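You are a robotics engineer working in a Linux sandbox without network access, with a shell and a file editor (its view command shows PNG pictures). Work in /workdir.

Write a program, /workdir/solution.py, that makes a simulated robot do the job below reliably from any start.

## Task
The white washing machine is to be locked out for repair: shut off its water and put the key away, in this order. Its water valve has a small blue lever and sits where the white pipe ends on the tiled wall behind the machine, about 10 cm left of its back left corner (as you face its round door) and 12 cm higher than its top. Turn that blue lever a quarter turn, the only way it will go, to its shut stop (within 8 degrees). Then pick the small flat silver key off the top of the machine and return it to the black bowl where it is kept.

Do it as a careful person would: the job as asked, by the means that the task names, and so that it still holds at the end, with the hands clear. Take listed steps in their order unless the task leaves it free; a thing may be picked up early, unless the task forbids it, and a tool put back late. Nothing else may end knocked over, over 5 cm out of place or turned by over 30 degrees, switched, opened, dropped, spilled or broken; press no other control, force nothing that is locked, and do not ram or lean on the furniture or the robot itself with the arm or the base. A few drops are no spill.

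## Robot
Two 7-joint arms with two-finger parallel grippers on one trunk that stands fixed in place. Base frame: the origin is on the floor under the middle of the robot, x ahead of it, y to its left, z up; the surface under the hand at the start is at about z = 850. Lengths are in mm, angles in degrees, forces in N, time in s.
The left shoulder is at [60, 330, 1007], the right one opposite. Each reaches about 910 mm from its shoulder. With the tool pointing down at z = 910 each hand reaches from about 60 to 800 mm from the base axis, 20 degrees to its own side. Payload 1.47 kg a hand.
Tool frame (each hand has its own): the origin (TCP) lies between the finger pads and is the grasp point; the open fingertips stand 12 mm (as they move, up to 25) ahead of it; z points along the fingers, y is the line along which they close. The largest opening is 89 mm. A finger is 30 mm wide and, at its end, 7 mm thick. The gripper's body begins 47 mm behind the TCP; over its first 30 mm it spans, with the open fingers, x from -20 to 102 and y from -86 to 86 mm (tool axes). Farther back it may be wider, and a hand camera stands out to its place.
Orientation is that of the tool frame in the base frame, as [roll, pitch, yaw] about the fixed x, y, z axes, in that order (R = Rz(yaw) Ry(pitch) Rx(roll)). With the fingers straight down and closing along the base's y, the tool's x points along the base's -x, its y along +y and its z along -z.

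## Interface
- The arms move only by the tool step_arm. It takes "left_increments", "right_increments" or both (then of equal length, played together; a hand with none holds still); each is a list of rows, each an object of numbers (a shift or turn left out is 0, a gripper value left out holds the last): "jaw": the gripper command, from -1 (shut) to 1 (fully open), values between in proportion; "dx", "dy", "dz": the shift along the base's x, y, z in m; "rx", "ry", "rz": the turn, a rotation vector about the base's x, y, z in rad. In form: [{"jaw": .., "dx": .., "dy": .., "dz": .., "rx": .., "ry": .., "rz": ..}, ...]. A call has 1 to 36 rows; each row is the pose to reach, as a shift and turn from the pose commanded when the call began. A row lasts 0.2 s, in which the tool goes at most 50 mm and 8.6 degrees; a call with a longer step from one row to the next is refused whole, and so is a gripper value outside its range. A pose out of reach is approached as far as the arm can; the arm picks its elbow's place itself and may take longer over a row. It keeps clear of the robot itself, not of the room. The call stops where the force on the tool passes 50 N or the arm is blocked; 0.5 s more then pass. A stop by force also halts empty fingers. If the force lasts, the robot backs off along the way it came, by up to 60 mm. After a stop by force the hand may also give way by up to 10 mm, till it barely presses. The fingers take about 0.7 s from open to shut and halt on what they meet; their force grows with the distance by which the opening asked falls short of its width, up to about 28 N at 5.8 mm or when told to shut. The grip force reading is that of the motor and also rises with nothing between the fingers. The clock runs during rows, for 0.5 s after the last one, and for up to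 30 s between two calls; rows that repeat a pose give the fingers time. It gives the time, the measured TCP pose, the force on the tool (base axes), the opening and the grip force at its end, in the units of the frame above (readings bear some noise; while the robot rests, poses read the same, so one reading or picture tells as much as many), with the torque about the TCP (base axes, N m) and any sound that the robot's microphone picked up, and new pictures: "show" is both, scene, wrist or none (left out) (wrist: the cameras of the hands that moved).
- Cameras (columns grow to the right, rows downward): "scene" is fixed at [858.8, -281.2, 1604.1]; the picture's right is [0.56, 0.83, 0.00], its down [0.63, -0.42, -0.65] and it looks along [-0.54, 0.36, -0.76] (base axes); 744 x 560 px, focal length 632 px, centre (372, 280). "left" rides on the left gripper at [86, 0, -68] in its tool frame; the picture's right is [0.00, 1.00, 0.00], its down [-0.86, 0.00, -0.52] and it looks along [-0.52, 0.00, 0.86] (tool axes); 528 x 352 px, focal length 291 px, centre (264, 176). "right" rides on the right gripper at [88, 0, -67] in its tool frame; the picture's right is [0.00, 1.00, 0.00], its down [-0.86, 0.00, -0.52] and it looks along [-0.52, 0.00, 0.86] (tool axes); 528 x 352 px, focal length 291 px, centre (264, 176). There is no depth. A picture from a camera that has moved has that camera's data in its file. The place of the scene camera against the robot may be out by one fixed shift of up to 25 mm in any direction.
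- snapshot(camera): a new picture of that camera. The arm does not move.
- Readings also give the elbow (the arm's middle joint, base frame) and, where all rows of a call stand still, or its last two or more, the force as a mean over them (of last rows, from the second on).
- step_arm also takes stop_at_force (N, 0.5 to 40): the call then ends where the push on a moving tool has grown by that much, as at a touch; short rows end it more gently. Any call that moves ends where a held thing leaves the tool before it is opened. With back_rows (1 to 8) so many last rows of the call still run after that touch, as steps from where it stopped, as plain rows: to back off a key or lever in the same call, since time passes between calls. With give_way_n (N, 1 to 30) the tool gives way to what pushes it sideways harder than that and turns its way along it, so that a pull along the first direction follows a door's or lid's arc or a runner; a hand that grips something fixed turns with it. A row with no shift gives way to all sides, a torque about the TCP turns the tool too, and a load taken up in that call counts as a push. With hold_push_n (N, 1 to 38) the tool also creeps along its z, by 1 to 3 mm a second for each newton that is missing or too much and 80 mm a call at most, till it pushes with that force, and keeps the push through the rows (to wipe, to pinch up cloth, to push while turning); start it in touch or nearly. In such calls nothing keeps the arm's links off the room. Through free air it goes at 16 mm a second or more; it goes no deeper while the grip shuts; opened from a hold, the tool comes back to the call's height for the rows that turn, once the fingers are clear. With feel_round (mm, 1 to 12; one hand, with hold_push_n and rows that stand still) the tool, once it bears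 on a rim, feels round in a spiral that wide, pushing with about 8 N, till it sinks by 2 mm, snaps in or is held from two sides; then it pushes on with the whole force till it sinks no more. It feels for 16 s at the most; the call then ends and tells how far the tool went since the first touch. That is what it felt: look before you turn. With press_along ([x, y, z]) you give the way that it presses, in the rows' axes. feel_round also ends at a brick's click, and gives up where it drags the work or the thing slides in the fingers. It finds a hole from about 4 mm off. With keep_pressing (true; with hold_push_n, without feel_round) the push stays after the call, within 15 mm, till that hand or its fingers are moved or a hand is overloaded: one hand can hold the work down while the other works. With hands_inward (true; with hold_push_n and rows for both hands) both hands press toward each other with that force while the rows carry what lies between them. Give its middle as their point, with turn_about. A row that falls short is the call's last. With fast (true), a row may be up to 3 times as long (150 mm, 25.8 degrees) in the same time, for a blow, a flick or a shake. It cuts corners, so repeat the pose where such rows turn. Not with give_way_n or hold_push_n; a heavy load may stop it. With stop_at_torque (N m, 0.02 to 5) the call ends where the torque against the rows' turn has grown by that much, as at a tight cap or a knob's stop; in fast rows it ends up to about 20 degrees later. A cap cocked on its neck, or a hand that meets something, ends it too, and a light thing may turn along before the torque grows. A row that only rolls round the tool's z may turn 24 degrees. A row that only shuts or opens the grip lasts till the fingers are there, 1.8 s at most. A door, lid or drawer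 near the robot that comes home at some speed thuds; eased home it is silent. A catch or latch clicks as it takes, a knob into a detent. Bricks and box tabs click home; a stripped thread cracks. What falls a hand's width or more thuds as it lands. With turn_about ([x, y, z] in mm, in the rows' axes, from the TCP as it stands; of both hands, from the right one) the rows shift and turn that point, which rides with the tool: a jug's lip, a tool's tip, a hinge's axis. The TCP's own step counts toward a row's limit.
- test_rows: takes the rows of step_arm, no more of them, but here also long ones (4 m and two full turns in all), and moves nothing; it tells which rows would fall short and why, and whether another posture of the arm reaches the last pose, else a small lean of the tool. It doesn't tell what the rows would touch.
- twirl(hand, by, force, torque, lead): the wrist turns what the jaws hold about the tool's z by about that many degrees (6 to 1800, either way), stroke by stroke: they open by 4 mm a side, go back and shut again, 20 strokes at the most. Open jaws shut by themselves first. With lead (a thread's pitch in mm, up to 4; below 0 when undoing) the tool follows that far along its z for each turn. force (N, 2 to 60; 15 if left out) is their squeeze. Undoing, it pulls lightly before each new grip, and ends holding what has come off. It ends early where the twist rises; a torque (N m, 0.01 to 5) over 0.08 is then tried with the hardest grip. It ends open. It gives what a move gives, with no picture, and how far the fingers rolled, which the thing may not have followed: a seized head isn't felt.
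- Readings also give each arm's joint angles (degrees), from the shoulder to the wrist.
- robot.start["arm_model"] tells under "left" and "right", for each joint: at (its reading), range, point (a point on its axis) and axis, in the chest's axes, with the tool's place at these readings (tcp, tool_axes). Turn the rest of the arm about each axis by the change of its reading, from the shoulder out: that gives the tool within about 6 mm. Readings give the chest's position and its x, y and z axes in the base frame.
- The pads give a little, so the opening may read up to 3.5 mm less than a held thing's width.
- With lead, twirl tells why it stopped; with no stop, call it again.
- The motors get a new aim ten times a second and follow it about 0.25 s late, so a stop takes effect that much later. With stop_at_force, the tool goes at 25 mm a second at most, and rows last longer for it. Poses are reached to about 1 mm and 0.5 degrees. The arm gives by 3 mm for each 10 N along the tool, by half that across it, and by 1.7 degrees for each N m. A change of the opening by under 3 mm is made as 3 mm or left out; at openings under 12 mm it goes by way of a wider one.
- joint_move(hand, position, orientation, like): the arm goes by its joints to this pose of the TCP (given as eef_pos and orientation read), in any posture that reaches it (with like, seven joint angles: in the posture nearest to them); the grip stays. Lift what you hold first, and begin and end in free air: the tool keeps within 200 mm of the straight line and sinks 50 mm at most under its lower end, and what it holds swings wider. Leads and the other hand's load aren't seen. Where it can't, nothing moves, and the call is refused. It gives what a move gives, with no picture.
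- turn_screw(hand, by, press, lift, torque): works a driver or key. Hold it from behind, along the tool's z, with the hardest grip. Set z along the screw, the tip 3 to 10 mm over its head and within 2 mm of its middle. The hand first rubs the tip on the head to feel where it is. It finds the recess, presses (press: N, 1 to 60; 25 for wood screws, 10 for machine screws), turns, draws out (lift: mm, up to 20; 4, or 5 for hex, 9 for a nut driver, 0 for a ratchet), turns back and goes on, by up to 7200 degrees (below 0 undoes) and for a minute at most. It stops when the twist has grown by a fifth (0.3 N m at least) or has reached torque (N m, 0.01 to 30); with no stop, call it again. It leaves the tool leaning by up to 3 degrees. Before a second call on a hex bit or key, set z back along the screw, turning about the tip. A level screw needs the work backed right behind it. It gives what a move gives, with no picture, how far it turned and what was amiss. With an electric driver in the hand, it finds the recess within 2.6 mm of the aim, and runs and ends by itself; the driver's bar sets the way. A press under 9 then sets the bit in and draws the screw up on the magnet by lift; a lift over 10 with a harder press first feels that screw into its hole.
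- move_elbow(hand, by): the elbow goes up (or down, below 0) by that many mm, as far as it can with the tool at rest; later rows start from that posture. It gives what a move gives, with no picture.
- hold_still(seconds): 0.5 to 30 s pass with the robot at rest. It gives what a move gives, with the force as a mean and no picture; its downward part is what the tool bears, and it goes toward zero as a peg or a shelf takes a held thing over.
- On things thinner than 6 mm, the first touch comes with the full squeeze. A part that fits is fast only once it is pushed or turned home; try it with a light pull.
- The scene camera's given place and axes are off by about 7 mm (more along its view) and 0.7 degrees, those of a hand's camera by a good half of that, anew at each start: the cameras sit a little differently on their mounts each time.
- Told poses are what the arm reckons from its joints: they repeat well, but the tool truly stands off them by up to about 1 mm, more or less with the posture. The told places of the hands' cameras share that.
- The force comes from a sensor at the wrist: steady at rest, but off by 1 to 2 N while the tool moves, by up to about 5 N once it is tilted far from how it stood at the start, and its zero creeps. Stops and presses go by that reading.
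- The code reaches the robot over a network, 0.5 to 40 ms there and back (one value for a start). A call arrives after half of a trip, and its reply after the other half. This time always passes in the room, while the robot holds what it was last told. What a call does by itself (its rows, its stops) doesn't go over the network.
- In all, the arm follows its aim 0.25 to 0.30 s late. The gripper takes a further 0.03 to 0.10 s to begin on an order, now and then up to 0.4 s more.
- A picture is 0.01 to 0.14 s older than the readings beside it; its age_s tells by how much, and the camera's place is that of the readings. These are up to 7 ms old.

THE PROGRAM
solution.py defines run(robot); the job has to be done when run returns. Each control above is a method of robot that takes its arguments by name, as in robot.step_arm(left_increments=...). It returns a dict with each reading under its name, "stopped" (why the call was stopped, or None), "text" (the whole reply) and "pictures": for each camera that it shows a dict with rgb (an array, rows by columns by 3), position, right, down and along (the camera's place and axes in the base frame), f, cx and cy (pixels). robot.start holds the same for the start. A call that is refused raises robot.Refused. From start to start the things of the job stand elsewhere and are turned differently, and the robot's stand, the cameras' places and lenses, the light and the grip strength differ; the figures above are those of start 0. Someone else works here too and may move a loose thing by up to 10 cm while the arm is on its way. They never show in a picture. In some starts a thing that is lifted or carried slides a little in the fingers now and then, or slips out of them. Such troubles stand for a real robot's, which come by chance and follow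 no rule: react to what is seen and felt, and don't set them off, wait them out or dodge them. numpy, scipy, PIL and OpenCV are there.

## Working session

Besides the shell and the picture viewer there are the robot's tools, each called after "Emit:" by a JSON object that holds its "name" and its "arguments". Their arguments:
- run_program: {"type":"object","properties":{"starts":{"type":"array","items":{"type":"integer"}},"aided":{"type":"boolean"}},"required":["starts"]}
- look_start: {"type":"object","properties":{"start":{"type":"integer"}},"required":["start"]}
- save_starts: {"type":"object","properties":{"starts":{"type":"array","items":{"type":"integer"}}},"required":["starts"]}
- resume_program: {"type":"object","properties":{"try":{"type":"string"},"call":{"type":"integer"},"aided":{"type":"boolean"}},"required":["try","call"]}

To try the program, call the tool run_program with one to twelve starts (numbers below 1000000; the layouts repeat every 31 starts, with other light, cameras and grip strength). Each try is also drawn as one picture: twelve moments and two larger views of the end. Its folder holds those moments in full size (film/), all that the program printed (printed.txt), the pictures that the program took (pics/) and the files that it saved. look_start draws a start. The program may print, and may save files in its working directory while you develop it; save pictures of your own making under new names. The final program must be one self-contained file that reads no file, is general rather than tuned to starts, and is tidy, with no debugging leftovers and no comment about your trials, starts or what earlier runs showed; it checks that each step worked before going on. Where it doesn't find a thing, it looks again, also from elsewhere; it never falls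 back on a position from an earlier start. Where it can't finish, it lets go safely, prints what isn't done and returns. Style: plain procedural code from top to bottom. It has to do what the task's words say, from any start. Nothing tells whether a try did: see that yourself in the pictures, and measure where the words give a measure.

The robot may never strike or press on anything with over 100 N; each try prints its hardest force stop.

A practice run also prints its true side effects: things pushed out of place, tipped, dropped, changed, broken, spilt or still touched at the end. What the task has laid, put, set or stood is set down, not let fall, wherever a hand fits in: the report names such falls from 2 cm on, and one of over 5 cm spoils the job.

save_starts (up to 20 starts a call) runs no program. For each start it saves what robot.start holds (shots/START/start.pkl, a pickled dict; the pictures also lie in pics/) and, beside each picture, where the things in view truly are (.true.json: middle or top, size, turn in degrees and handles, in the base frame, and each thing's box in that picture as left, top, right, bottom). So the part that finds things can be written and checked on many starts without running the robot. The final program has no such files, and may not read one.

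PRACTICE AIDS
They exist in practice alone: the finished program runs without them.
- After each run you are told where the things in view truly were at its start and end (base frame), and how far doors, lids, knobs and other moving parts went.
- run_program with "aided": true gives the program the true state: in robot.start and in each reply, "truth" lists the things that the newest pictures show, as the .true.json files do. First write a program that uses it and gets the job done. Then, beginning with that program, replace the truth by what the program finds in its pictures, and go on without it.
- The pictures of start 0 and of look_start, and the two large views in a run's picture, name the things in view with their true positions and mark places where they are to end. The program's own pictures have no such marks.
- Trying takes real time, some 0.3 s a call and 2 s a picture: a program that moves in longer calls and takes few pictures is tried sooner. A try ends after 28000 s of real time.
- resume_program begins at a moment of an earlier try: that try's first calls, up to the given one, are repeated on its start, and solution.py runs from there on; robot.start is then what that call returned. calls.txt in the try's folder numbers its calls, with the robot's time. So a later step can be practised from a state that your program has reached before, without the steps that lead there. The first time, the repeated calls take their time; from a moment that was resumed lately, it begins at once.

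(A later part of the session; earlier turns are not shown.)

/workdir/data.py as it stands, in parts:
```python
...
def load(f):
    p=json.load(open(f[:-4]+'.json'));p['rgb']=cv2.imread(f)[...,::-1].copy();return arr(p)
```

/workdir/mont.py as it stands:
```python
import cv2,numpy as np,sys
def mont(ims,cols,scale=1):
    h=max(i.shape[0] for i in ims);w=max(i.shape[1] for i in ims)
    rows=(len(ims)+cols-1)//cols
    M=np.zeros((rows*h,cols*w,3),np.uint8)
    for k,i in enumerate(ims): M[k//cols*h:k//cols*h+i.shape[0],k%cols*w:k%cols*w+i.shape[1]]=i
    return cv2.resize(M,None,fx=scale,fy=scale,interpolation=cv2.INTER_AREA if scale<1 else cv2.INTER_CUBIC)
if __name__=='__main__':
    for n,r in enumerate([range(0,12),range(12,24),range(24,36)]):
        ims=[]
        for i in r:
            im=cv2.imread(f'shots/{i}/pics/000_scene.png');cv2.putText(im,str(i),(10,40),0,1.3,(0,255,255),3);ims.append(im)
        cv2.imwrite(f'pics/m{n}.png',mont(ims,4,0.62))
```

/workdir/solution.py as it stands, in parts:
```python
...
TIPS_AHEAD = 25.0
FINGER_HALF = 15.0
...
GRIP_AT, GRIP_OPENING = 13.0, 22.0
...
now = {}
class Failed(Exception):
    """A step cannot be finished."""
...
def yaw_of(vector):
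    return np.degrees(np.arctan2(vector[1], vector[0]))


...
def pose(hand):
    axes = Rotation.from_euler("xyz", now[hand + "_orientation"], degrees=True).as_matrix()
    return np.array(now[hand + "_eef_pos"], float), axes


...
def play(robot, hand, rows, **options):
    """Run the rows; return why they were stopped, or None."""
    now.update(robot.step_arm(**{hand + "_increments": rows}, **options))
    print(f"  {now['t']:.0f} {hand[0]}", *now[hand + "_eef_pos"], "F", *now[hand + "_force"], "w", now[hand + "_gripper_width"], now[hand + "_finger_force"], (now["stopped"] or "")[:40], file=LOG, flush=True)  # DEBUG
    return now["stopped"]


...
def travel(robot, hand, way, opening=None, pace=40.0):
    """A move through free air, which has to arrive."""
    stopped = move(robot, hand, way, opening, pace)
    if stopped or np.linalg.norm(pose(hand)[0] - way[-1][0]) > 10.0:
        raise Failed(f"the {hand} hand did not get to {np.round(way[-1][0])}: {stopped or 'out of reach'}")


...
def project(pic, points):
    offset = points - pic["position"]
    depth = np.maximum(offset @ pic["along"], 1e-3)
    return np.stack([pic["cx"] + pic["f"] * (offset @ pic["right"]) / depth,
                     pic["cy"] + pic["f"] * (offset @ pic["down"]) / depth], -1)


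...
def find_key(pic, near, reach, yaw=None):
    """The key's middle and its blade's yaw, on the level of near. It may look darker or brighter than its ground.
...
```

```bash
cd /workdir && tail -22 runs/015_start3/log.txt | cut -c1-130; python3 - <<'E'
import glob,data,cv2,numpy as np,vis
from mont import mont
ims=[]
for d in sorted(glob.glob('runs/015_*')):
    for f in sorted(glob.glob(d+'/pics/*_right.png')):
        p=data.load(f)
        if p['position'][2]<950:
            im=p['rgb'][110:330,164:364,::-1].copy();im=cv2.resize(im,None,fx=1.5,fy=1.5);cv2.putText(im,d[14:]+'/'+f[-13:-10],(3,16),0,.6,(0,0,255),2);ims.append(im)
cv2.imwrite('pics/v.png',mont(ims,5))
E
```

```text
  44 r 334.9 -197.5 949.7 F 0.3 0.1 -0.1 w 22.0 0.0 
key? 0.77 [ 333.7 -184.5  279. ] 850.0
  49 r 336.2 -196.8 950.2 F 0.3 0.0 0.1 w 22.0 0.0 
key? 0.35 [ 336.4 -185.1  281. ] 850.0
  50 r 339.0 -198.3 950.0 F 0.0 0.0 0.2 w 22.0 0.1 
  53 r 339.0 -197.4 883.4 F 0.3 -0.1 0.1 w 22.0 0.0 
  54 r 338.1 -198.3 879.3 F 0.4 -0.1 0.1 w 22.0 0.0 
  56 r 338.7 -198.2 875.1 F 0.4 0.0 0.5 w 22.0 0.0 stopped in row 6 (right hand): the force
  56 r 339.0 -198.0 875.0 F -1.7 -1.9 9.6 w 22.0 1.0 
  58 r 339.9 -197.7 875.0 F 0.6 -1.1 9.0 w 14.4 0.0 
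  59 r 339.2 -197.7 875.0 F -1.6 -1.6 9.4 w 8.0 1.7 
  60 r 339.2 -197.7 875.0 F -1.8 -1.5 9.6 w 8.0 2.4 
  62 r 338.7 -197.6 887.0 F 0.3 -0.1 -0.3 w 8.0 2.1 
  64 r 371.6 -160.7 940.1 F 0.3 -0.1 -0.2 w 8.0 1.6 
  67 r 565.0 46.2 940.1 F 0.3 0.4 0.0 w 8.0 1.8 
bowl? 0.67 [564.3  53.1  72.5]
  68 r 565.5 44.9 888.3 F 0.2 -0.1 0.0 w 8.0 1.8 
  71 r 565.6 45.6 882.5 F 0.3 0.1 0.7 w 8.0 1.8 stopped in row 11 (right hand): the forc
  72 r 565.6 45.5 882.7 F 0.2 -0.1 0.3 w 16.0 0.0 
  73 r 564.7 45.3 950.1 F 0.1 0.1 0.1 w 16.0 0.1 
  74 r 565.6 45.3 959.9 F 0.3 -0.2 0.2 w 22.0 0.0 
  77 r 339.5 -229.4 1157.2 F 0.3 -0.1 -0.1 w 22.0 0.1 
```

View /workdir/pics/v.png

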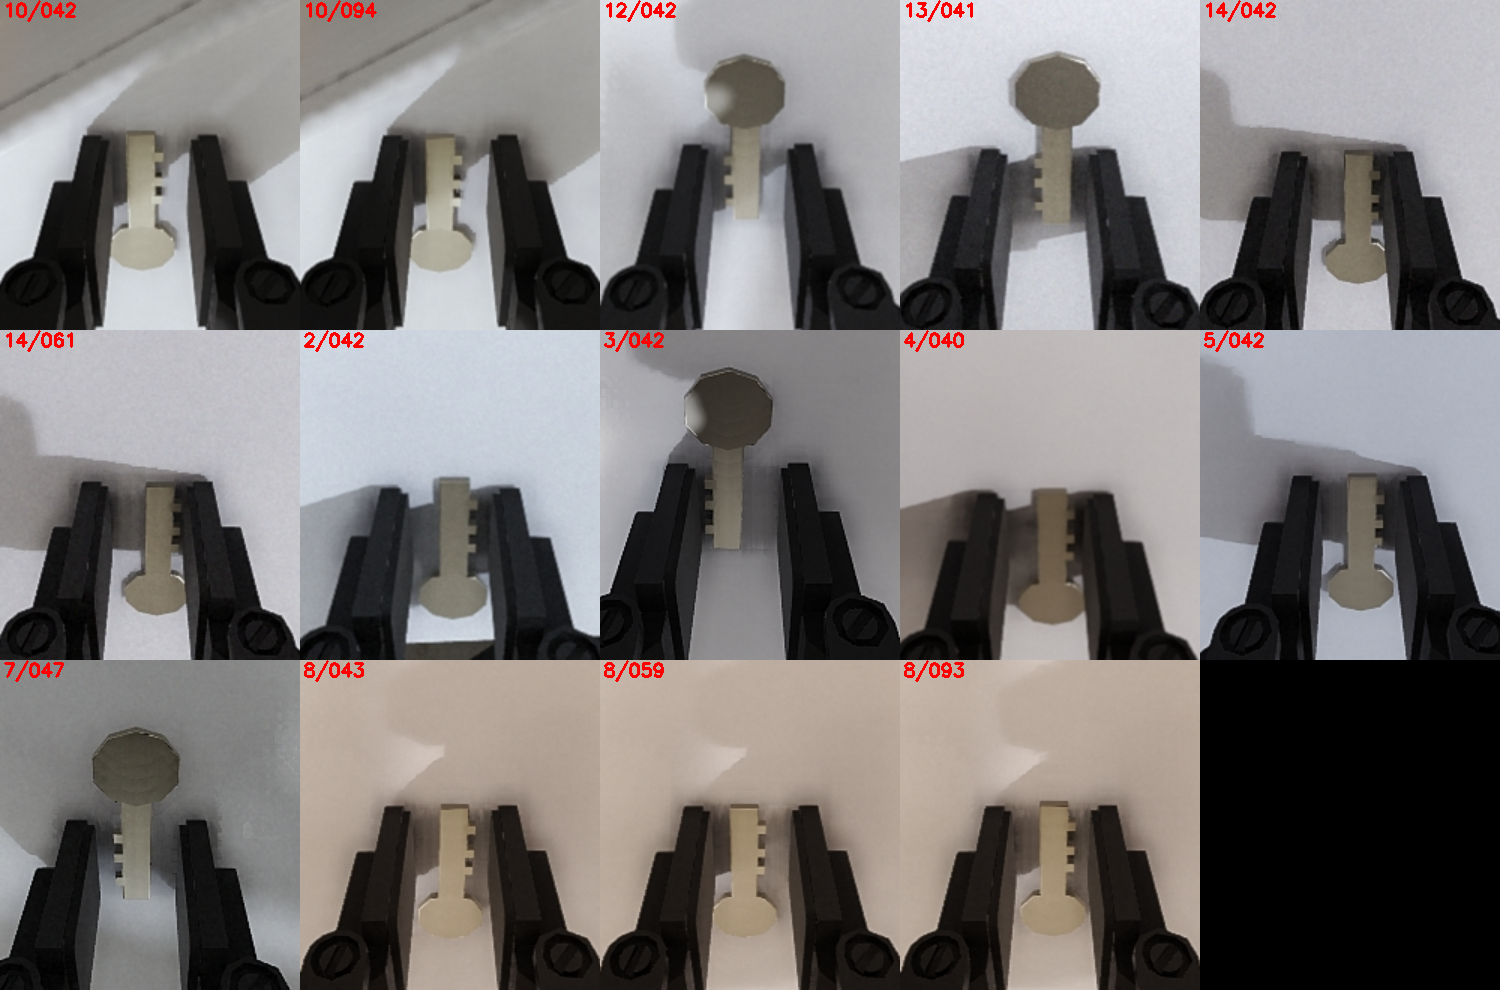

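View /workdir/runs/015_start3/film.png

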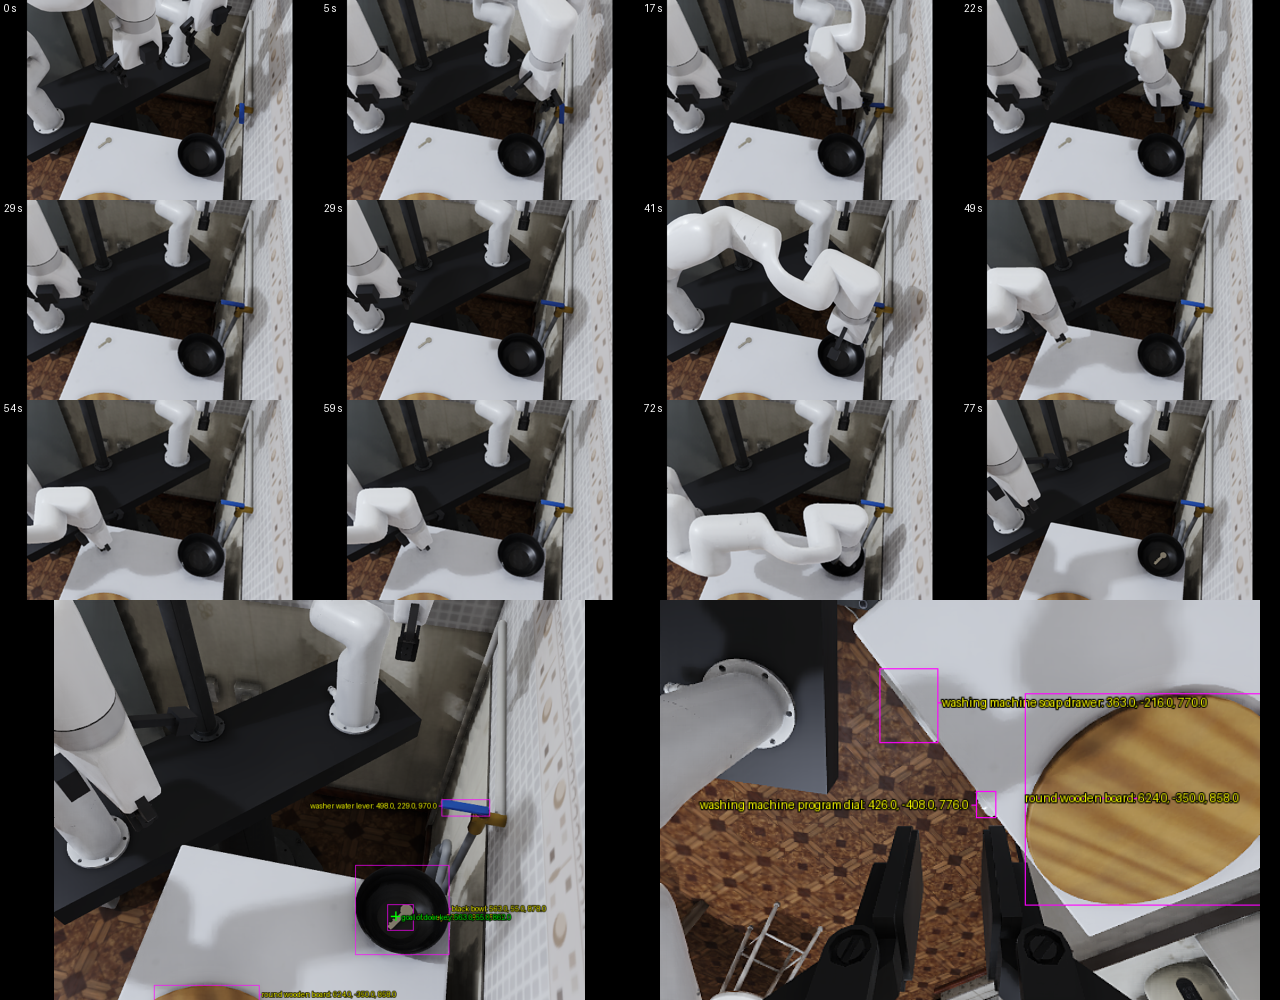

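```bash
cd /workdir && python3 - <<'E'
s=open('solution.py').read()
s=s.replace('''now[hand + "_finger_force"], (now["stopped"] or "")[:40], file=LOG''','''now[hand + "_finger_force"], "y%.0f" % yaw_of(pose(hand)[1][:, 0]), "J", *np.round(now[hand + "_joint angles"]).astype(int), "E", *np.round(now[hand + "_elbow"]).astype(int), (now["stopped"] or "")[:40], file=LOG''')
s=s.replace('''        raise Failed(f"the {hand} hand did not get''','''        print(now["text"], file=LOG)  # DEBUG
        raise Failed(f"the {hand} hand did not get''')
open('solution.py','w').write(s)
import pickle
st=pickle.load(open('shots/3/start.pkl','rb'))
for j in st['arm_model']['right']['joints'] if 'joints' in st['arm_model']['right'] else st['arm_model']['right'].items(): print(j)
E
```

```text
('at', [37.64, -2.01, 3.25, 79.63, 0.1, 102.54, -139.1])
('range', [[-175.0, 175.0], [-116.0, 118.0], [-175.0, 175.0], [-3.0, 181.0], [-175.0, 175.0], [-95.0, 178.0], [-175.0, 175.0]])
('point', [[60.0, -330.0, 0.0], [60.0, -330.0, 0.0], [51.9, -336.3, 292.8], [91.5, -301.9, 294.7], [331.7, -93.6, 443.7], [331.7, -93.6, 443.7], [388.9, -44.0, 346.5]])
('axis', [[0.0, 0.0, 1.0], [-0.6107, 0.7919, 0.0], [-0.0277, -0.0214, 0.9994], [-0.6546, 0.756, -0.002], [0.7381, 0.6397, 0.2143], [-0.6549, 0.7557, -0.0004], [-0.0019, -0.0022, -1.0]])
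('slides', [False, False, False, False, False, False, False])
('tcp', [388.6, -44.3, 196.7])
('tool_axes', [[-1.0, -0.0001, 0.0019], [-0.0001, 1.0, -0.0022], [-0.0019, -0.0022, -1.0]])
```

Emit:
{"name": "run_program", "arguments": {"starts": [3]}}

```text
start 3: the program ran to its end; ended at 163 s after 116 calls; force stops 0; side effects: none; picture: runs/016_start3/film.png
truly, at the start (base frame, mm): washer water lever middle [542.0, 229.0, 970.0], turned to 90.0 degrees (shut 0.0, open 90.0); door key middle [333.0, -185.0, 851.0], turned -81.0 degrees; black bowl middle [563.0, 55.0, 878.0], turned 128.0 degrees
truly, at the end (base frame, mm): washer water lever middle [498.0, 229.0, 970.0], turned to -0.0 degrees (shut 0.0, open 90.0); door key middle [563.0, 60.0, 858.0], turned -81.0 degrees; black bowl middle [563.0, 55.0, 878.0], turned 128.0 degrees; washing machine soap drawer middle [363.0, -216.0, 770.0], slid to 0.0 (shut 0.0, open 200.0); washing machine program dial middle [426.0, -408.0, 776.0], turned to 0.0 degrees (shut 0.0, open 315.0); round wooden board middle [624.0, -350.0, 858.0], turned -15.0 degrees
truly, parts that move: washer water lever turns from 0 (shut) to 90 (open) degrees: 90 at the start, -0 to 90 on the way, -0 at the end; washing machine program dial turns from 0 (shut) to 315 (open) degrees: 0 at the start, 0 to 0 on the way, 0 at the end; washing machine soap drawer slides from 0 (shut) to 200 (open) mm: 0 at the start, 0 to 0 on the way, 0 at the end
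lever 3 [518.1 250.3 971.3 -44.6] rms 0.44
The water is shut off: the lever has turned by 90 degrees.
calib [562.2  54.7  -7.4   4. ] res 1.7
pinch [ 336.2 -185.5] -81/99 s0.44 z875.1 8.6:8.0/1.2/9 8.2:8.0/14.8/10 8.5:8.0/7.2/9 8.8:10.0/1.3/10 8.4:8.0/1.3/11 8.0:8.0/11.8/11 8.3:8.0/7.9/9 8.6:9.6/2.0/12 8.2:8.8/2.4/12 rode -0.3 -> 0.0
pinch [ 338.6 -185.2] -81/99 s0.44 z875.3 8.6:8.0/6.5/9 8.9:8.0/6.5/9 9.2:8.0/5.8/9 rode -0.5 -> 0.0
pinch [ 341.2 -183.8] -81/99 s0.51 z875.4 8.6:8.8/0.6/10 8.2:8.0/8.1/9 8.5:8.4/0.0/9 8.1:8.0/14.2/10 8.4:8.0/2.7/9 rode -0.4 -> 3.0
Not done: the key is not put away (the right hand did not get to [ 564.   54. 1006.]: out of reach).
```

```bash
cd /workdir && grep -v "^key\|^bowl" runs/016_start3/log.txt | sed 's/ F .* w / w /' | cut -c1-600
```

```text
  2 r 340.0 -230.2 1156.6 w 88.8 0.1 y150 J 28 -32 -5 114 -3 97 -127 E -35 -385 1284 
  4 l 455.9 133.3 1080.5 w 88.8 0.0 y-135 J 60 -8 -31 106 -4 82 -105 E 85 341 1303 
  5 l 490.0 124.1 1089.6 w 88.8 0.1 y-91 J 55 0 -30 97 0 83 -65 E 106 309 1300 
  7 l 505.0 139.3 1070.0 w 88.8 0.0 y-45 J 55 -5 -19 110 -30 72 0 E 87 321 1303 
  9 l 535.1 166.9 996.1 w 88.8 0.2 y-45 J 51 0 -22 117 -31 60 -1 E 105 306 1300 
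  11 l 551.3 183.1 952.2 w 88.8 0.1 y-45 J 49 4 -23 120 -31 52 -1 E 120 293 1296 
  17 l 475.9 162.3 955.1 w 88.8 0.4 y-46 J 57 -8 -24 131 -36 56 8 E 80 337 1304 
  23 l 467.3 167.4 955.3 w 88.8 0.0 y-48 J 57 -11 -23 134 -37 55 8 E 73 348 1304 stopped in row 26 (left hand): the force
  25 l 477.7 157.3 955.6 w 88.8 0.1 y-47 J 57 -8 -23 130 -36 55 7 E 82 334 1304 
  26 l 455.1 134.3 1018.2 w 88.8 0.0 y-45 J 59 -11 -18 123 -33 68 9 E 70 345 1304 
turn? [  -0.8   -0.2 -134.3] rms 0.40
  29 l 263.5 263.1 1150.6 w 88.8 0.1 y-135 J 71 -55 -22 123 -20 110 -84 E 8 538 1213 
  32 r 570.7 44.2 1006.7 w 22.0 0.0 y150 J 34 34 3 63 -2 83 -113 E 231 -210 1219 
  33 r 553.7 54.7 1004.7 w 22.0 0.1 y138 J 37 32 2 68 -1 81 -100 E 218 -210 1229 
  36 r 553.2 54.8 1006.8 w 22.0 0.1 y38 J 48 32 -15 67 8 82 -4 E 205 -191 1227 
  40 r 553.8 55.2 1005.4 w 22.0 0.1 y-62 J 56 34 -29 67 16 82 92 E 194 -175 1223 
  42 r 334.9 -196.6 950.4 w 22.0 0.0 y-62 J 59 -37 -30 148 -19 66 104 E 11 -464 1269 
  48 r 335.2 -197.5 950.0 w 22.0 0.0 y98 J 94 -60 -53 145 -44 83 -31 E 116 -564 1182 
  48 r 338.5 -198.5 950.2 w 22.0 0.1 y99 J 94 -59 -53 145 -44 83 -33 E 119 -562 1184 
  52 r 338.0 -198.5 882.7 w 22.0 0.1 y99 J 94 -58 -64 152 -52 74 -32 E 124 -563 1181 
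  52 r 338.3 -198.4 879.9 w 22.0 0.1 y99 J 94 -58 -64 152 -53 73 -31 E 125 -562 1181 
  54 r 338.5 -197.8 875.1 w 21.6 0.1 y99 J 94 -58 -65 152 -53 72 -31 E 126 -561 1183 stopped in row 8 (right hand): the force
  56 r 338.8 -197.7 875.0 w 22.0 0.7 y99 J 95 -57 -65 152 -53 72 -31 E 126 -560 1184 
  57 r 337.4 -198.2 875.1 w 14.8 1.8 y99 J 94 -58 -65 152 -53 72 -31 E 124 -561 1183 
  58 r 338.8 -197.3 874.8 w 8.0 1.0 y99 J 94 -57 -65 152 -53 72 -31 E 126 -560 1184 
  59 r 338.8 -197.3 874.8 w 8.0 1.2 y99 J 94 -57 -65 152 -53 72 -31 E 126 -560 1184 
  60 r 338.8 -197.3 875.0 w 12.0 0.0 y99 J 95 -57 -65 152 -53 72 -31 E 126 -559 1185 
  61 r 338.8 -197.4 875.0 w 12.0 0.2 y99 J 94 -57 -65 152 -54 72 -31 E 124 -561 1184 
  62 r 338.3 -197.3 874.8 w 8.0 14.8 y99 J 94 -57 -65 152 -53 72 -31 E 125 -560 1185 
  64 r 338.3 -197.3 875.1 w 12.4 0.1 y99 J 94 -57 -65 152 -53 72 -31 E 124 -560 1185 
  64 r 338.5 -197.2 875.0 w 12.8 1.0 y99 J 94 -57 -65 152 -53 72 -31 E 125 -559 1186 
  66 r 338.7 -197.2 874.8 w 8.0 7.2 y99 J 94 -57 -65 152 -53 71 -31 E 124 -559 1186 
  68 r 338.6 -197.3 875.0 w 11.6 0.1 y99 J 94 -57 -65 152 -53 72 -31 E 124 -559 1186 
  69 r 338.7 -197.3 875.0 w 11.6 0.0 y99 J 94 -57 -65 152 -53 71 -31 E 124 -559 1186 
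  70 r 338.5 -197.4 874.9 w 10.0 1.3 y99 J 94 -57 -64 152 -53 71 -31 E 123 -559 1186 
  72 r 338.4 -197.3 875.1 w 12.8 0.0 y99 J 94 -57 -64 152 -53 71 -31 E 123 -558 1187 
  73 r 338.5 -197.3 875.0 w 12.8 0.3 y99 J 94 -57 -64 152 -53 71 -31 E 123 -558 1187 
  74 r 337.6 -197.7 875.1 w 8.0 1.3 y99 J 94 -57 -64 152 -53 71 -31 E 123 -559 1187 
  75 r 337.6 -197.7 875.3 w 12.0 0.0 y99 J 94 -56 -64 152 -53 71 -31 E 123 -558 1188 
  76 r 337.9 -197.8 875.3 w 12.4 1.3 y99 J 94 -57 -64 152 -53 71 -31 E 122 -559 1187 
  77 r 337.8 -198.0 875.2 w 8.0 11.8 y99 J 94 -57 -64 153 -53 71 -31 E 121 -559 1187 
  79 r 337.8 -198.1 875.4 w 12.4 0.0 y99 J 94 -56 -64 152 -52 71 -31 E 121 -558 1188 
  80 r 338.1 -198.0 875.3 w 12.8 0.8 y99 J 94 -56 -64 152 -52 71 -31 E 122 -557 1189 
  82 r 338.8 -197.8 874.9 w 8.0 7.9 y99 J 94 -56 -64 152 -53 71 -31 E 122 -557 1189 
  83 r 338.5 -198.0 875.1 w 12.0 0.1 y99 J 94 -56 -64 152 -52 71 -32 E 122 -557 1190 
  84 r 338.7 -198.0 875.1 w 12.4 1.3 y99 J 94 -56 -64 152 -53 71 -32 E 121 -557 1189 
  85 r 337.7 -197.9 875.1 w 9.6 2.0 y99 J 94 -56 -64 152 -52 71 -32 E 121 -557 1190 
  87 r 337.7 -198.0 875.2 w 11.6 0.1 y99 J 94 -56 -64 152 -52 71 -32 E 121 -557 1190 
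  88 r 338.0 -198.0 875.2 w 12.4 1.8 y99 J 93 -56 -64 152 -52 71 -32 E 120 -557 1190 
  89 r 338.7 -197.6 874.8 w 8.8 2.4 y99 J 94 -56 -64 152 -52 71 -32 E 121 -556 1191 
  91 r 338.6 -197.5 886.6 w 8.0 0.0 y99 J 93 -56 -62 152 -51 72 -32 E 118 -558 1190 
  92 r 338.4 -198.4 949.1 w 8.0 0.0 y99 J 93 -58 -53 145 -44 82 -34 E 113 -560 1188 
  95 r 338.3 -198.4 951.0 w 22.0 0.1 y99 J 93 -58 -53 145 -43 82 -34 E 112 -560 1188 
  96 r 341.1 -198.6 949.4 w 22.0 0.1 y99 J 93 -58 -54 145 -43 82 -34 E 114 -560 1188 
  99 r 340.9 -197.4 883.6 w 22.0 0.1 y99 J 93 -56 -63 151 -51 72 -32 E 120 -555 1192 
  100 r 340.3 -198.4 879.8 w 22.0 0.0 y99 J 93 -56 -64 152 -52 71 -32 E 120 -556 1192 
  101 r 340.5 -198.2 875.3 w 22.0 0.0 y99 J 93 -55 -64 152 -52 70 -32 E 121 -555 1193 stopped in row 7 (right hand): the force
  102 r 340.9 -198.2 875.2 w 22.8 1.3 y99 J 93 -55 -64 152 -52 70 -32 E 121 -554 1193 
  104 r 341.2 -197.9 874.9 w 13.2 2.3 y99 J 94 -55 -64 152 -52 70 -32 E 121 -554 1193 
  105 r 341.2 -197.6 874.8 w 11.6 0.0 y99 J 94 -55 -64 152 -52 70 -32 E 121 -554 1194 
  106 r 340.9 -197.6 874.7 w 8.0 6.5 y99 J 94 -55 -64 152 -52 70 -32 E 121 -554 1193 
  107 r 340.8 -197.5 874.9 w 11.6 0.0 y99 J 94 -55 -64 152 -52 70 -32 E 121 -553 1194 
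  108 r 340.9 -197.5 874.9 w 12.0 0.6 y99 J 94 -55 -64 152 -52 70 -32 E 121 -553 1194 
  110 r 341.5 -197.4 874.7 w 8.0 6.5 y99 J 93 -55 -64 152 -52 70 -32 E 121 -553 1194 
  112 r 341.3 -197.4 874.9 w 11.6 0.1 y99 J 94 -55 -64 152 -52 70 -32 E 121 -553 1195 
  113 r 341.4 -197.4 874.9 w 11.6 0.0 y99 J 93 -55 -64 152 -52 70 -33 E 121 -553 1195 
  114 r 340.3 -197.3 874.8 w 8.0 5.8 y99 J 93 -55 -64 152 -52 70 -32 E 120 -553 1195 
  116 r 340.1 -198.0 887.2 w 9.2 0.0 y99 J 92 -55 -62 151 -50 72 -33 E 116 -554 1194 
  117 r 339.9 -198.6 949.9 w 9.2 0.0 y99 J 92 -58 -53 145 -43 82 -34 E 111 -558 1191 
  118 r 340.8 -197.8 950.0 w 22.4 0.0 y99 J 93 -58 -53 145 -43 82 -35 E 113 -558 1191 
  119 r 343.0 -196.5 950.2 w 22.4 0.1 y99 J 93 -57 -53 144 -43 81 -34 E 113 -556 1194 
  122 r 343.2 -196.3 883.1 w 22.4 0.1 y99 J 93 -54 -63 151 -50 71 -33 E 120 -551 1197 
  123 r 343.5 -196.4 879.7 w 22.4 0.2 y99 J 94 -54 -64 151 -50 70 -33 E 121 -551 1197 
  125 r 343.2 -196.7 875.4 w 22.4 0.0 y99 J 94 -54 -65 152 -51 69 -33 E 121 -550 1198 stopped in row 7 (right hand): the force
  126 r 343.8 -196.5 874.9 w 22.8 1.2 y99 J 94 -54 -65 151 -51 69 -33 E 122 -549 1199 
  128 r 344.5 -196.5 875.2 w 15.6 0.1 y98 J 93 -54 -65 152 -51 69 -33 E 120 -550 1198 
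  130 r 344.1 -196.5 875.0 w 12.8 0.0 y98 J 93 -54 -65 152 -51 69 -33 E 120 -550 1198 
  131 r 344.0 -196.5 875.0 w 8.8 0.6 y99 J 93 -54 -65 152 -51 69 -33 E 120 -550 1199 
  132 r 343.9 -196.6 875.2 w 11.6 0.2 y99 J 93 -54 -64 152 -51 69 -33 E 119 -550 1199 
  133 r 344.0 -196.6 875.1 w 11.6 0.2 y99 J 93 -54 -64 152 -51 69 -33 E 119 -549 1199 
  135 r 344.5 -196.6 875.0 w 8.0 8.1 y98 J 93 -54 -65 152 -51 69 -33 E 119 -550 1199 
  136 r 344.5 -196.5 875.2 w 11.6 0.0 y98 J 93 -53 -65 152 -51 69 -33 E 119 -549 1200 
  137 r 344.4 -196.5 875.1 w 11.6 0.1 y98 J 93 -53 -64 152 -51 68 -33 E 119 -549 1200 
  139 r 344.3 -196.3 875.0 w 8.4 0.0 y99 J 93 -53 -64 152 -51 68 -33 E 119 -549 1200 
  140 r 344.2 -196.2 875.1 w 12.0 0.1 y99 J 93 -53 -64 152 -51 69 -33 E 119 -548 1201 
  141 r 344.4 -196.2 875.1 w 12.0 0.6 y99 J 93 -53 -65 152 -51 68 -33 E 119 -548 1201 
  143 r 344.6 -196.2 875.0 w 8.0 14.2 y99 J 93 -53 -65 152 -51 68 -33 E 119 -548 1201 
  144 r 344.6 -196.2 875.2 w 12.4 0.1 y99 J 93 -53 -64 152 -51 68 -33 E 119 -547 1202 
  145 r 344.5 -196.1 875.1 w 12.4 0.1 y99 J 93 -53 -64 152 -51 68 -33 E 119 -547 1202 
  146 r 344.2 -196.1 875.0 w 8.0 2.7 y99 J 93 -53 -64 152 -51 68 -33 E 119 -547 1202 
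  148 r 343.0 -196.7 887.3 w 8.0 3.0 y99 J 92 -54 -62 151 -49 70 -34 E 114 -549 1201 
  150 r 375.9 -159.0 940.2 w 8.0 3.0 y99 J 102 -48 -62 138 -42 75 -34 E 147 -518 1221 
  153 r 564.3 47.4 939.8 w 8.0 2.2 y99 J 176 -59 -103 72 -56 89 -36 E 319 -299 1150 
  155 r 564.9 45.0 887.9 w 8.0 3.0 y99 J 174 -62 -105 77 -59 84 -34 E 328 -308 1135 
  157 r 564.8 45.5 882.5 w 8.0 2.6 y99 J 174 -62 -105 78 -59 83 -33 E 329 -309 1133 stopped in row 9 (right hand): the force
  158 r 564.9 45.5 882.8 w 16.0 0.0 y99 J 174 -62 -105 78 -59 83 -33 E 329 -309 1133 
  159 r 565.3 44.5 949.4 w 16.0 0.2 y99 J 175 -59 -101 71 -58 91 -35 E 320 -300 1150 
  161 r 566.2 45.2 959.5 w 22.0 0.0 y98 J 175 -67 -89 69 -69 99 -32 E 332 -300 1123 
t: 160.6
left_eef_pos: [263.8, 263.2, 1150.9]
left_orientation: [180.0, 0.6, -134.6]
left_force: [-0.5, 0.5, 0.0]
left_wrist_torque: [-0.06, -0.08, -0.01]
left_gripper_width: 88.8
left_finger_force: 0.0
left_joint angles: [70.7, -55.2, -21.9, 122.6, -19.5, 109.6, -83.5]
left_elbow: [7.9, 537.1, 1214.0]
right_eef_pos: [566.2, 45.2, 959.5]
right_orientation: [179.7, 0.0, 98.2]
right_force: [0.4, -0.3, 0.0]
right_wrist_torque: [0.05, 0.07, 0.0]
right_gripper_width: 22.0
right_finger_force: 0.0
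right_joint angles: [175.3, -66.9, -88.8, 68.6, -68.9, 99.2, -32.2]
right_elbow: [332.2, -300.0, 1122.9]
right hand out of reach, approached as far as the arm can: row 1 (row 1: joint 1 at its end (1 is at the shoulder); short by 19.0 mm and 0.0 degrees)
right joints allow a turn about the tool's z of: [210.0, -140.0]
chest position: [-0.0, -0.0, 1007.1]
chest axes: [[1.0, 0.0, 0.0], [0.0, 1.0, 0.0], [0.0, 0.0, 1.0]]
  163 r 339.4 -230.5 1157.3 w 22.0 0.1 y98 J 119 -66 -37 109 -42 124 -23 E 207 -535 1164 
```

```bash
cd /workdir && cat > tf.py <<'E'
import numpy as np,data,glob,cv2,itertools,solution as S
from solution import *
S.LOG=open('/dev/null','w')
K={0:(356,-141,-95),19:(535,75,-128),1:(281,-206,-7),9:(307,-235,-119),11:(527,78,-6),16:(443,-118,-157),20:(330,-264,-123),21:(304,-250,150),22:(287,-168,1),6:(346,-195,78),
2:(395,-89,-50),3:(333,-185,-81),4:(486,-71,-50),5:(404,-58,-15),7:(348,-173,-148),8:(404,-175,106),10:(402,-75,105),12:(375,-146,-74),13:(464,-86,135),14:(413,-131,-20)}
def tool(p):
    y=p['right'];a=np.radians(31.0)
    x=-np.cos(a)*p['down']-np.sin(a)*p['along'];z=np.cross(x,y);A=np.column_stack([x,y,z])
    return p['position']-A@[88,0,-67],A
def finger_shift(pic,at,axes):
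    tip=at+axes@[FINGER_HALF,0,TIPS_AHEAD]
    c,r=project(pic,tip).round().astype(int)
    sketch=np.full(pic['rgb'].shape[:2],255,np.uint8)
    for side in (-1,1):
        box=np.array(list(itertools.product((-FINGER_HALF,FINGER_HALF),side*(GRIP_OPENING/2+np.array([0,7.])),(0,TIPS_AHEAD))))
        cv2.fillConvexPoly(sketch,cv2.convexHull(((project(pic,at+box@axes.T)-.5)*16).astype(np.int32)),0,cv2.LINE_AA,4)
    grey=np.minimum(pic['rgb'].mean(2),0.45*np.percentile(pic['rgb'],95)).astype(np.float32)
    T=sketch[r-14:r+26,c-62:c+62].astype(np.float32)
    sc=cv2.matchTemplate(grey[r-14-40:r+26+40,c-62-40:c+62+40],T,cv2.TM_CCOEFF_NORMED)
    _,best,_,(dc,dr)=cv2.minMaxLoc(sc)
    depth=(tip-pic['position'])@pic['along']
    return best,-(depth/pic['f'])*((dc-40)*pic['right']+(dr-40)*pic['down'])@axes
E=[]
for d in sorted(glob.glob('runs/01[345]_start*')):
    s=int(d.split('start')[1]);k=K[s];P=[]
    for f in sorted(glob.glob(d+'/pics/*_right.png'))[1:]:
        p=data.load(f);at,A=tool(p)
        if at[2]<945: break
        P.append((p,at,A,*finger_shift(p,at,A)))
    b=max(P,key=lambda x:x[3]);line='%2d '%s+' '.join('%.2f(%.0f,%.0f)'%(x[3],x[4][0],x[4][1]) for x in P[:7])+' | '
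    for p,at,A,_,_ in P:
        if at[2]>960: continue
        q=find_key(dict(p,position=p['position']+A@b[4]),np.array([k[0],k[1],850.]),40,k[2])
        if q: e=(q['at']-[k[0],k[1],850])@A;line+=' %.1f,%.1f'%tuple(e[:2]);E.append(e[:2])
    print(line)
print(np.mean(E,0),np.std(E,0))
E
python3 tf.py
```

```text
 0 0.34(-13,-4) 0.34(-9,-10) 0.31(-14,0) 0.39(10,0) 0.71(-4,2) 0.79(-4,1) 0.80(-4,1) |  1.2,-0.6 2.6,0.4
19 0.51(12,1) 0.45(14,1) 0.42(-5,2) 0.37(14,1) 0.59(5,2) 0.70(4,2) |  -1.1,0.9 -2.0,-1.2
 1 0.46(7,1) 0.33(14,0) 0.33(14,0) 0.40(-10,1) 0.39(13,1) 0.44(-1,1) 0.40(-3,6) |  7.5,-3.3 10.5,-3.4
11 0.41(-13,-12) 0.35(-14,-16) 0.30(13,-0) 0.40(-11,-1) 0.36(13,-0) 0.50(-0,1) 0.50(0,1) |  1.9,1.6 1.6,1.7 1.1,1.2
16 0.50(10,0) 0.41(14,0) 0.43(-6,0) 0.38(14,7) 0.89(4,0) 0.88(4,0) 0.88(4,-0) |  -0.6,-0.8 -0.4,-3.6 0.9,-3.7 0.9,1.2 4.8,1.2 4.5,1.5 5.7,1.7
20 0.38(9,3) 0.35(-10,-2) 0.41(-10,4) 0.35(-12,14) 0.36(-14,14) 0.35(-14,10) 0.34(-10,5) |  -1.6,1.1 -1.4,2.2 -1.1,1.3
21 0.57(10,2) 0.43(14,2) 0.43(-7,2) 0.39(14,2) 0.94(3,3) 0.73(3,3) 0.93(3,3) |  -2.3,1.5 -2.0,1.6 -2.3,1.9 -3.2,1.1 -2.6,0.8 -0.6,-2.2 -1.9,1.9 -2.2,-2.3 0.2,-1.0 -2.0,-0.1 -2.7,-1.5 -3.5,-1.6 0.1,-0.8 -3.0,0.0
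22 0.40(-14,-14) 0.33(-9,-6) 0.35(-12,0) 0.36(14,11) 0.42(13,10) 0.50(14,10) 0.30(-7,-3) |  19.3,9.9 20.3,10.9 21.3,9.5
 6 0.37(5,0) 0.35(-14,-16) 0.32(-14,-14) 0.44(14,-9) 0.37(14,1) 0.86(-4,0) 0.87(-4,0) |  -1.6,0.1 0.1,-2.2
 9 0.42(9,2) 0.35(-14,-16) 0.35(14,2) 0.38(-9,1) 0.36(14,2) 0.91(1,2) 0.91(1,2) |  -2.0,1.3 -1.1,-0.1 -1.0,-0.5
10 0.35(7,0) 0.31(-12,-9) 0.32(11,0) 0.37(14,2) 0.45(-7,-1) 0.88(-4,0) |  -0.1,-1.5 -0.1,2.2
12 0.35(-14,-10) 0.32(-14,-13) 0.37(-12,-0) 0.37(-14,12) 0.66(-2,-0) 0.85(-2,0) |  -2.7,-1.7 -0.3,1.1
13 0.37(-14,-7) 0.34(-14,-16) 0.37(-11,-0) 0.39(12,0) 0.86(-1,1) 0.90(-1,0) |  -0.7,-0.3 -0.9,-0.2
14 0.33(11,1) 0.33(12,0) 0.38(13,1) 0.41(14,9) 0.90(-0,1) 0.90(-0,1) |  -2.1,-1.3 0.3,-2.2
 2 0.38(-14,-10) 0.34(14,-0) 0.39(-9,-0) 0.44(13,-0) 0.31(9,14) 0.41(-5,1) |  14.7,1.7 15.1,0.0
 3 0.38(6,3) 0.33(-9,-6) 0.35(-14,-1) 0.36(14,4) 0.85(-5,3) 0.84(-5,3) |  1.1,-2.1 -0.2,2.1
 4 0.37(-14,-16) 0.47(13,1) 0.42(-8,2) 0.38(14,1) 0.90(3,1) 0.90(2,1) |  1.9,-0.5 2.2,-1.8
 5 0.34(-14,-16) 0.34(14,-2) 0.37(13,-2) 0.41(12,-2) 0.88(-2,-2) 0.93(-2,-2) |  -0.8,-2.1 1.2,-0.9
 7 0.39(-11,-12) 0.36(14,3) 0.42(13,3) 0.42(-8,4) 0.35(-12,16) 0.32(-2,4) 0.81(1,4) |  1.4,1.4 1.2,0.9 -1.0,0.8
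 8 0.52(2,-0) 0.33(-14,-13) 0.35(-11,-0) 0.37(11,-1) 0.87(-2,-0) 0.89(-2,-0) |  -1.8,0.4 1.5,1.0
[1.48885062 0.39829122] [5.58030879 2.70844949]
```

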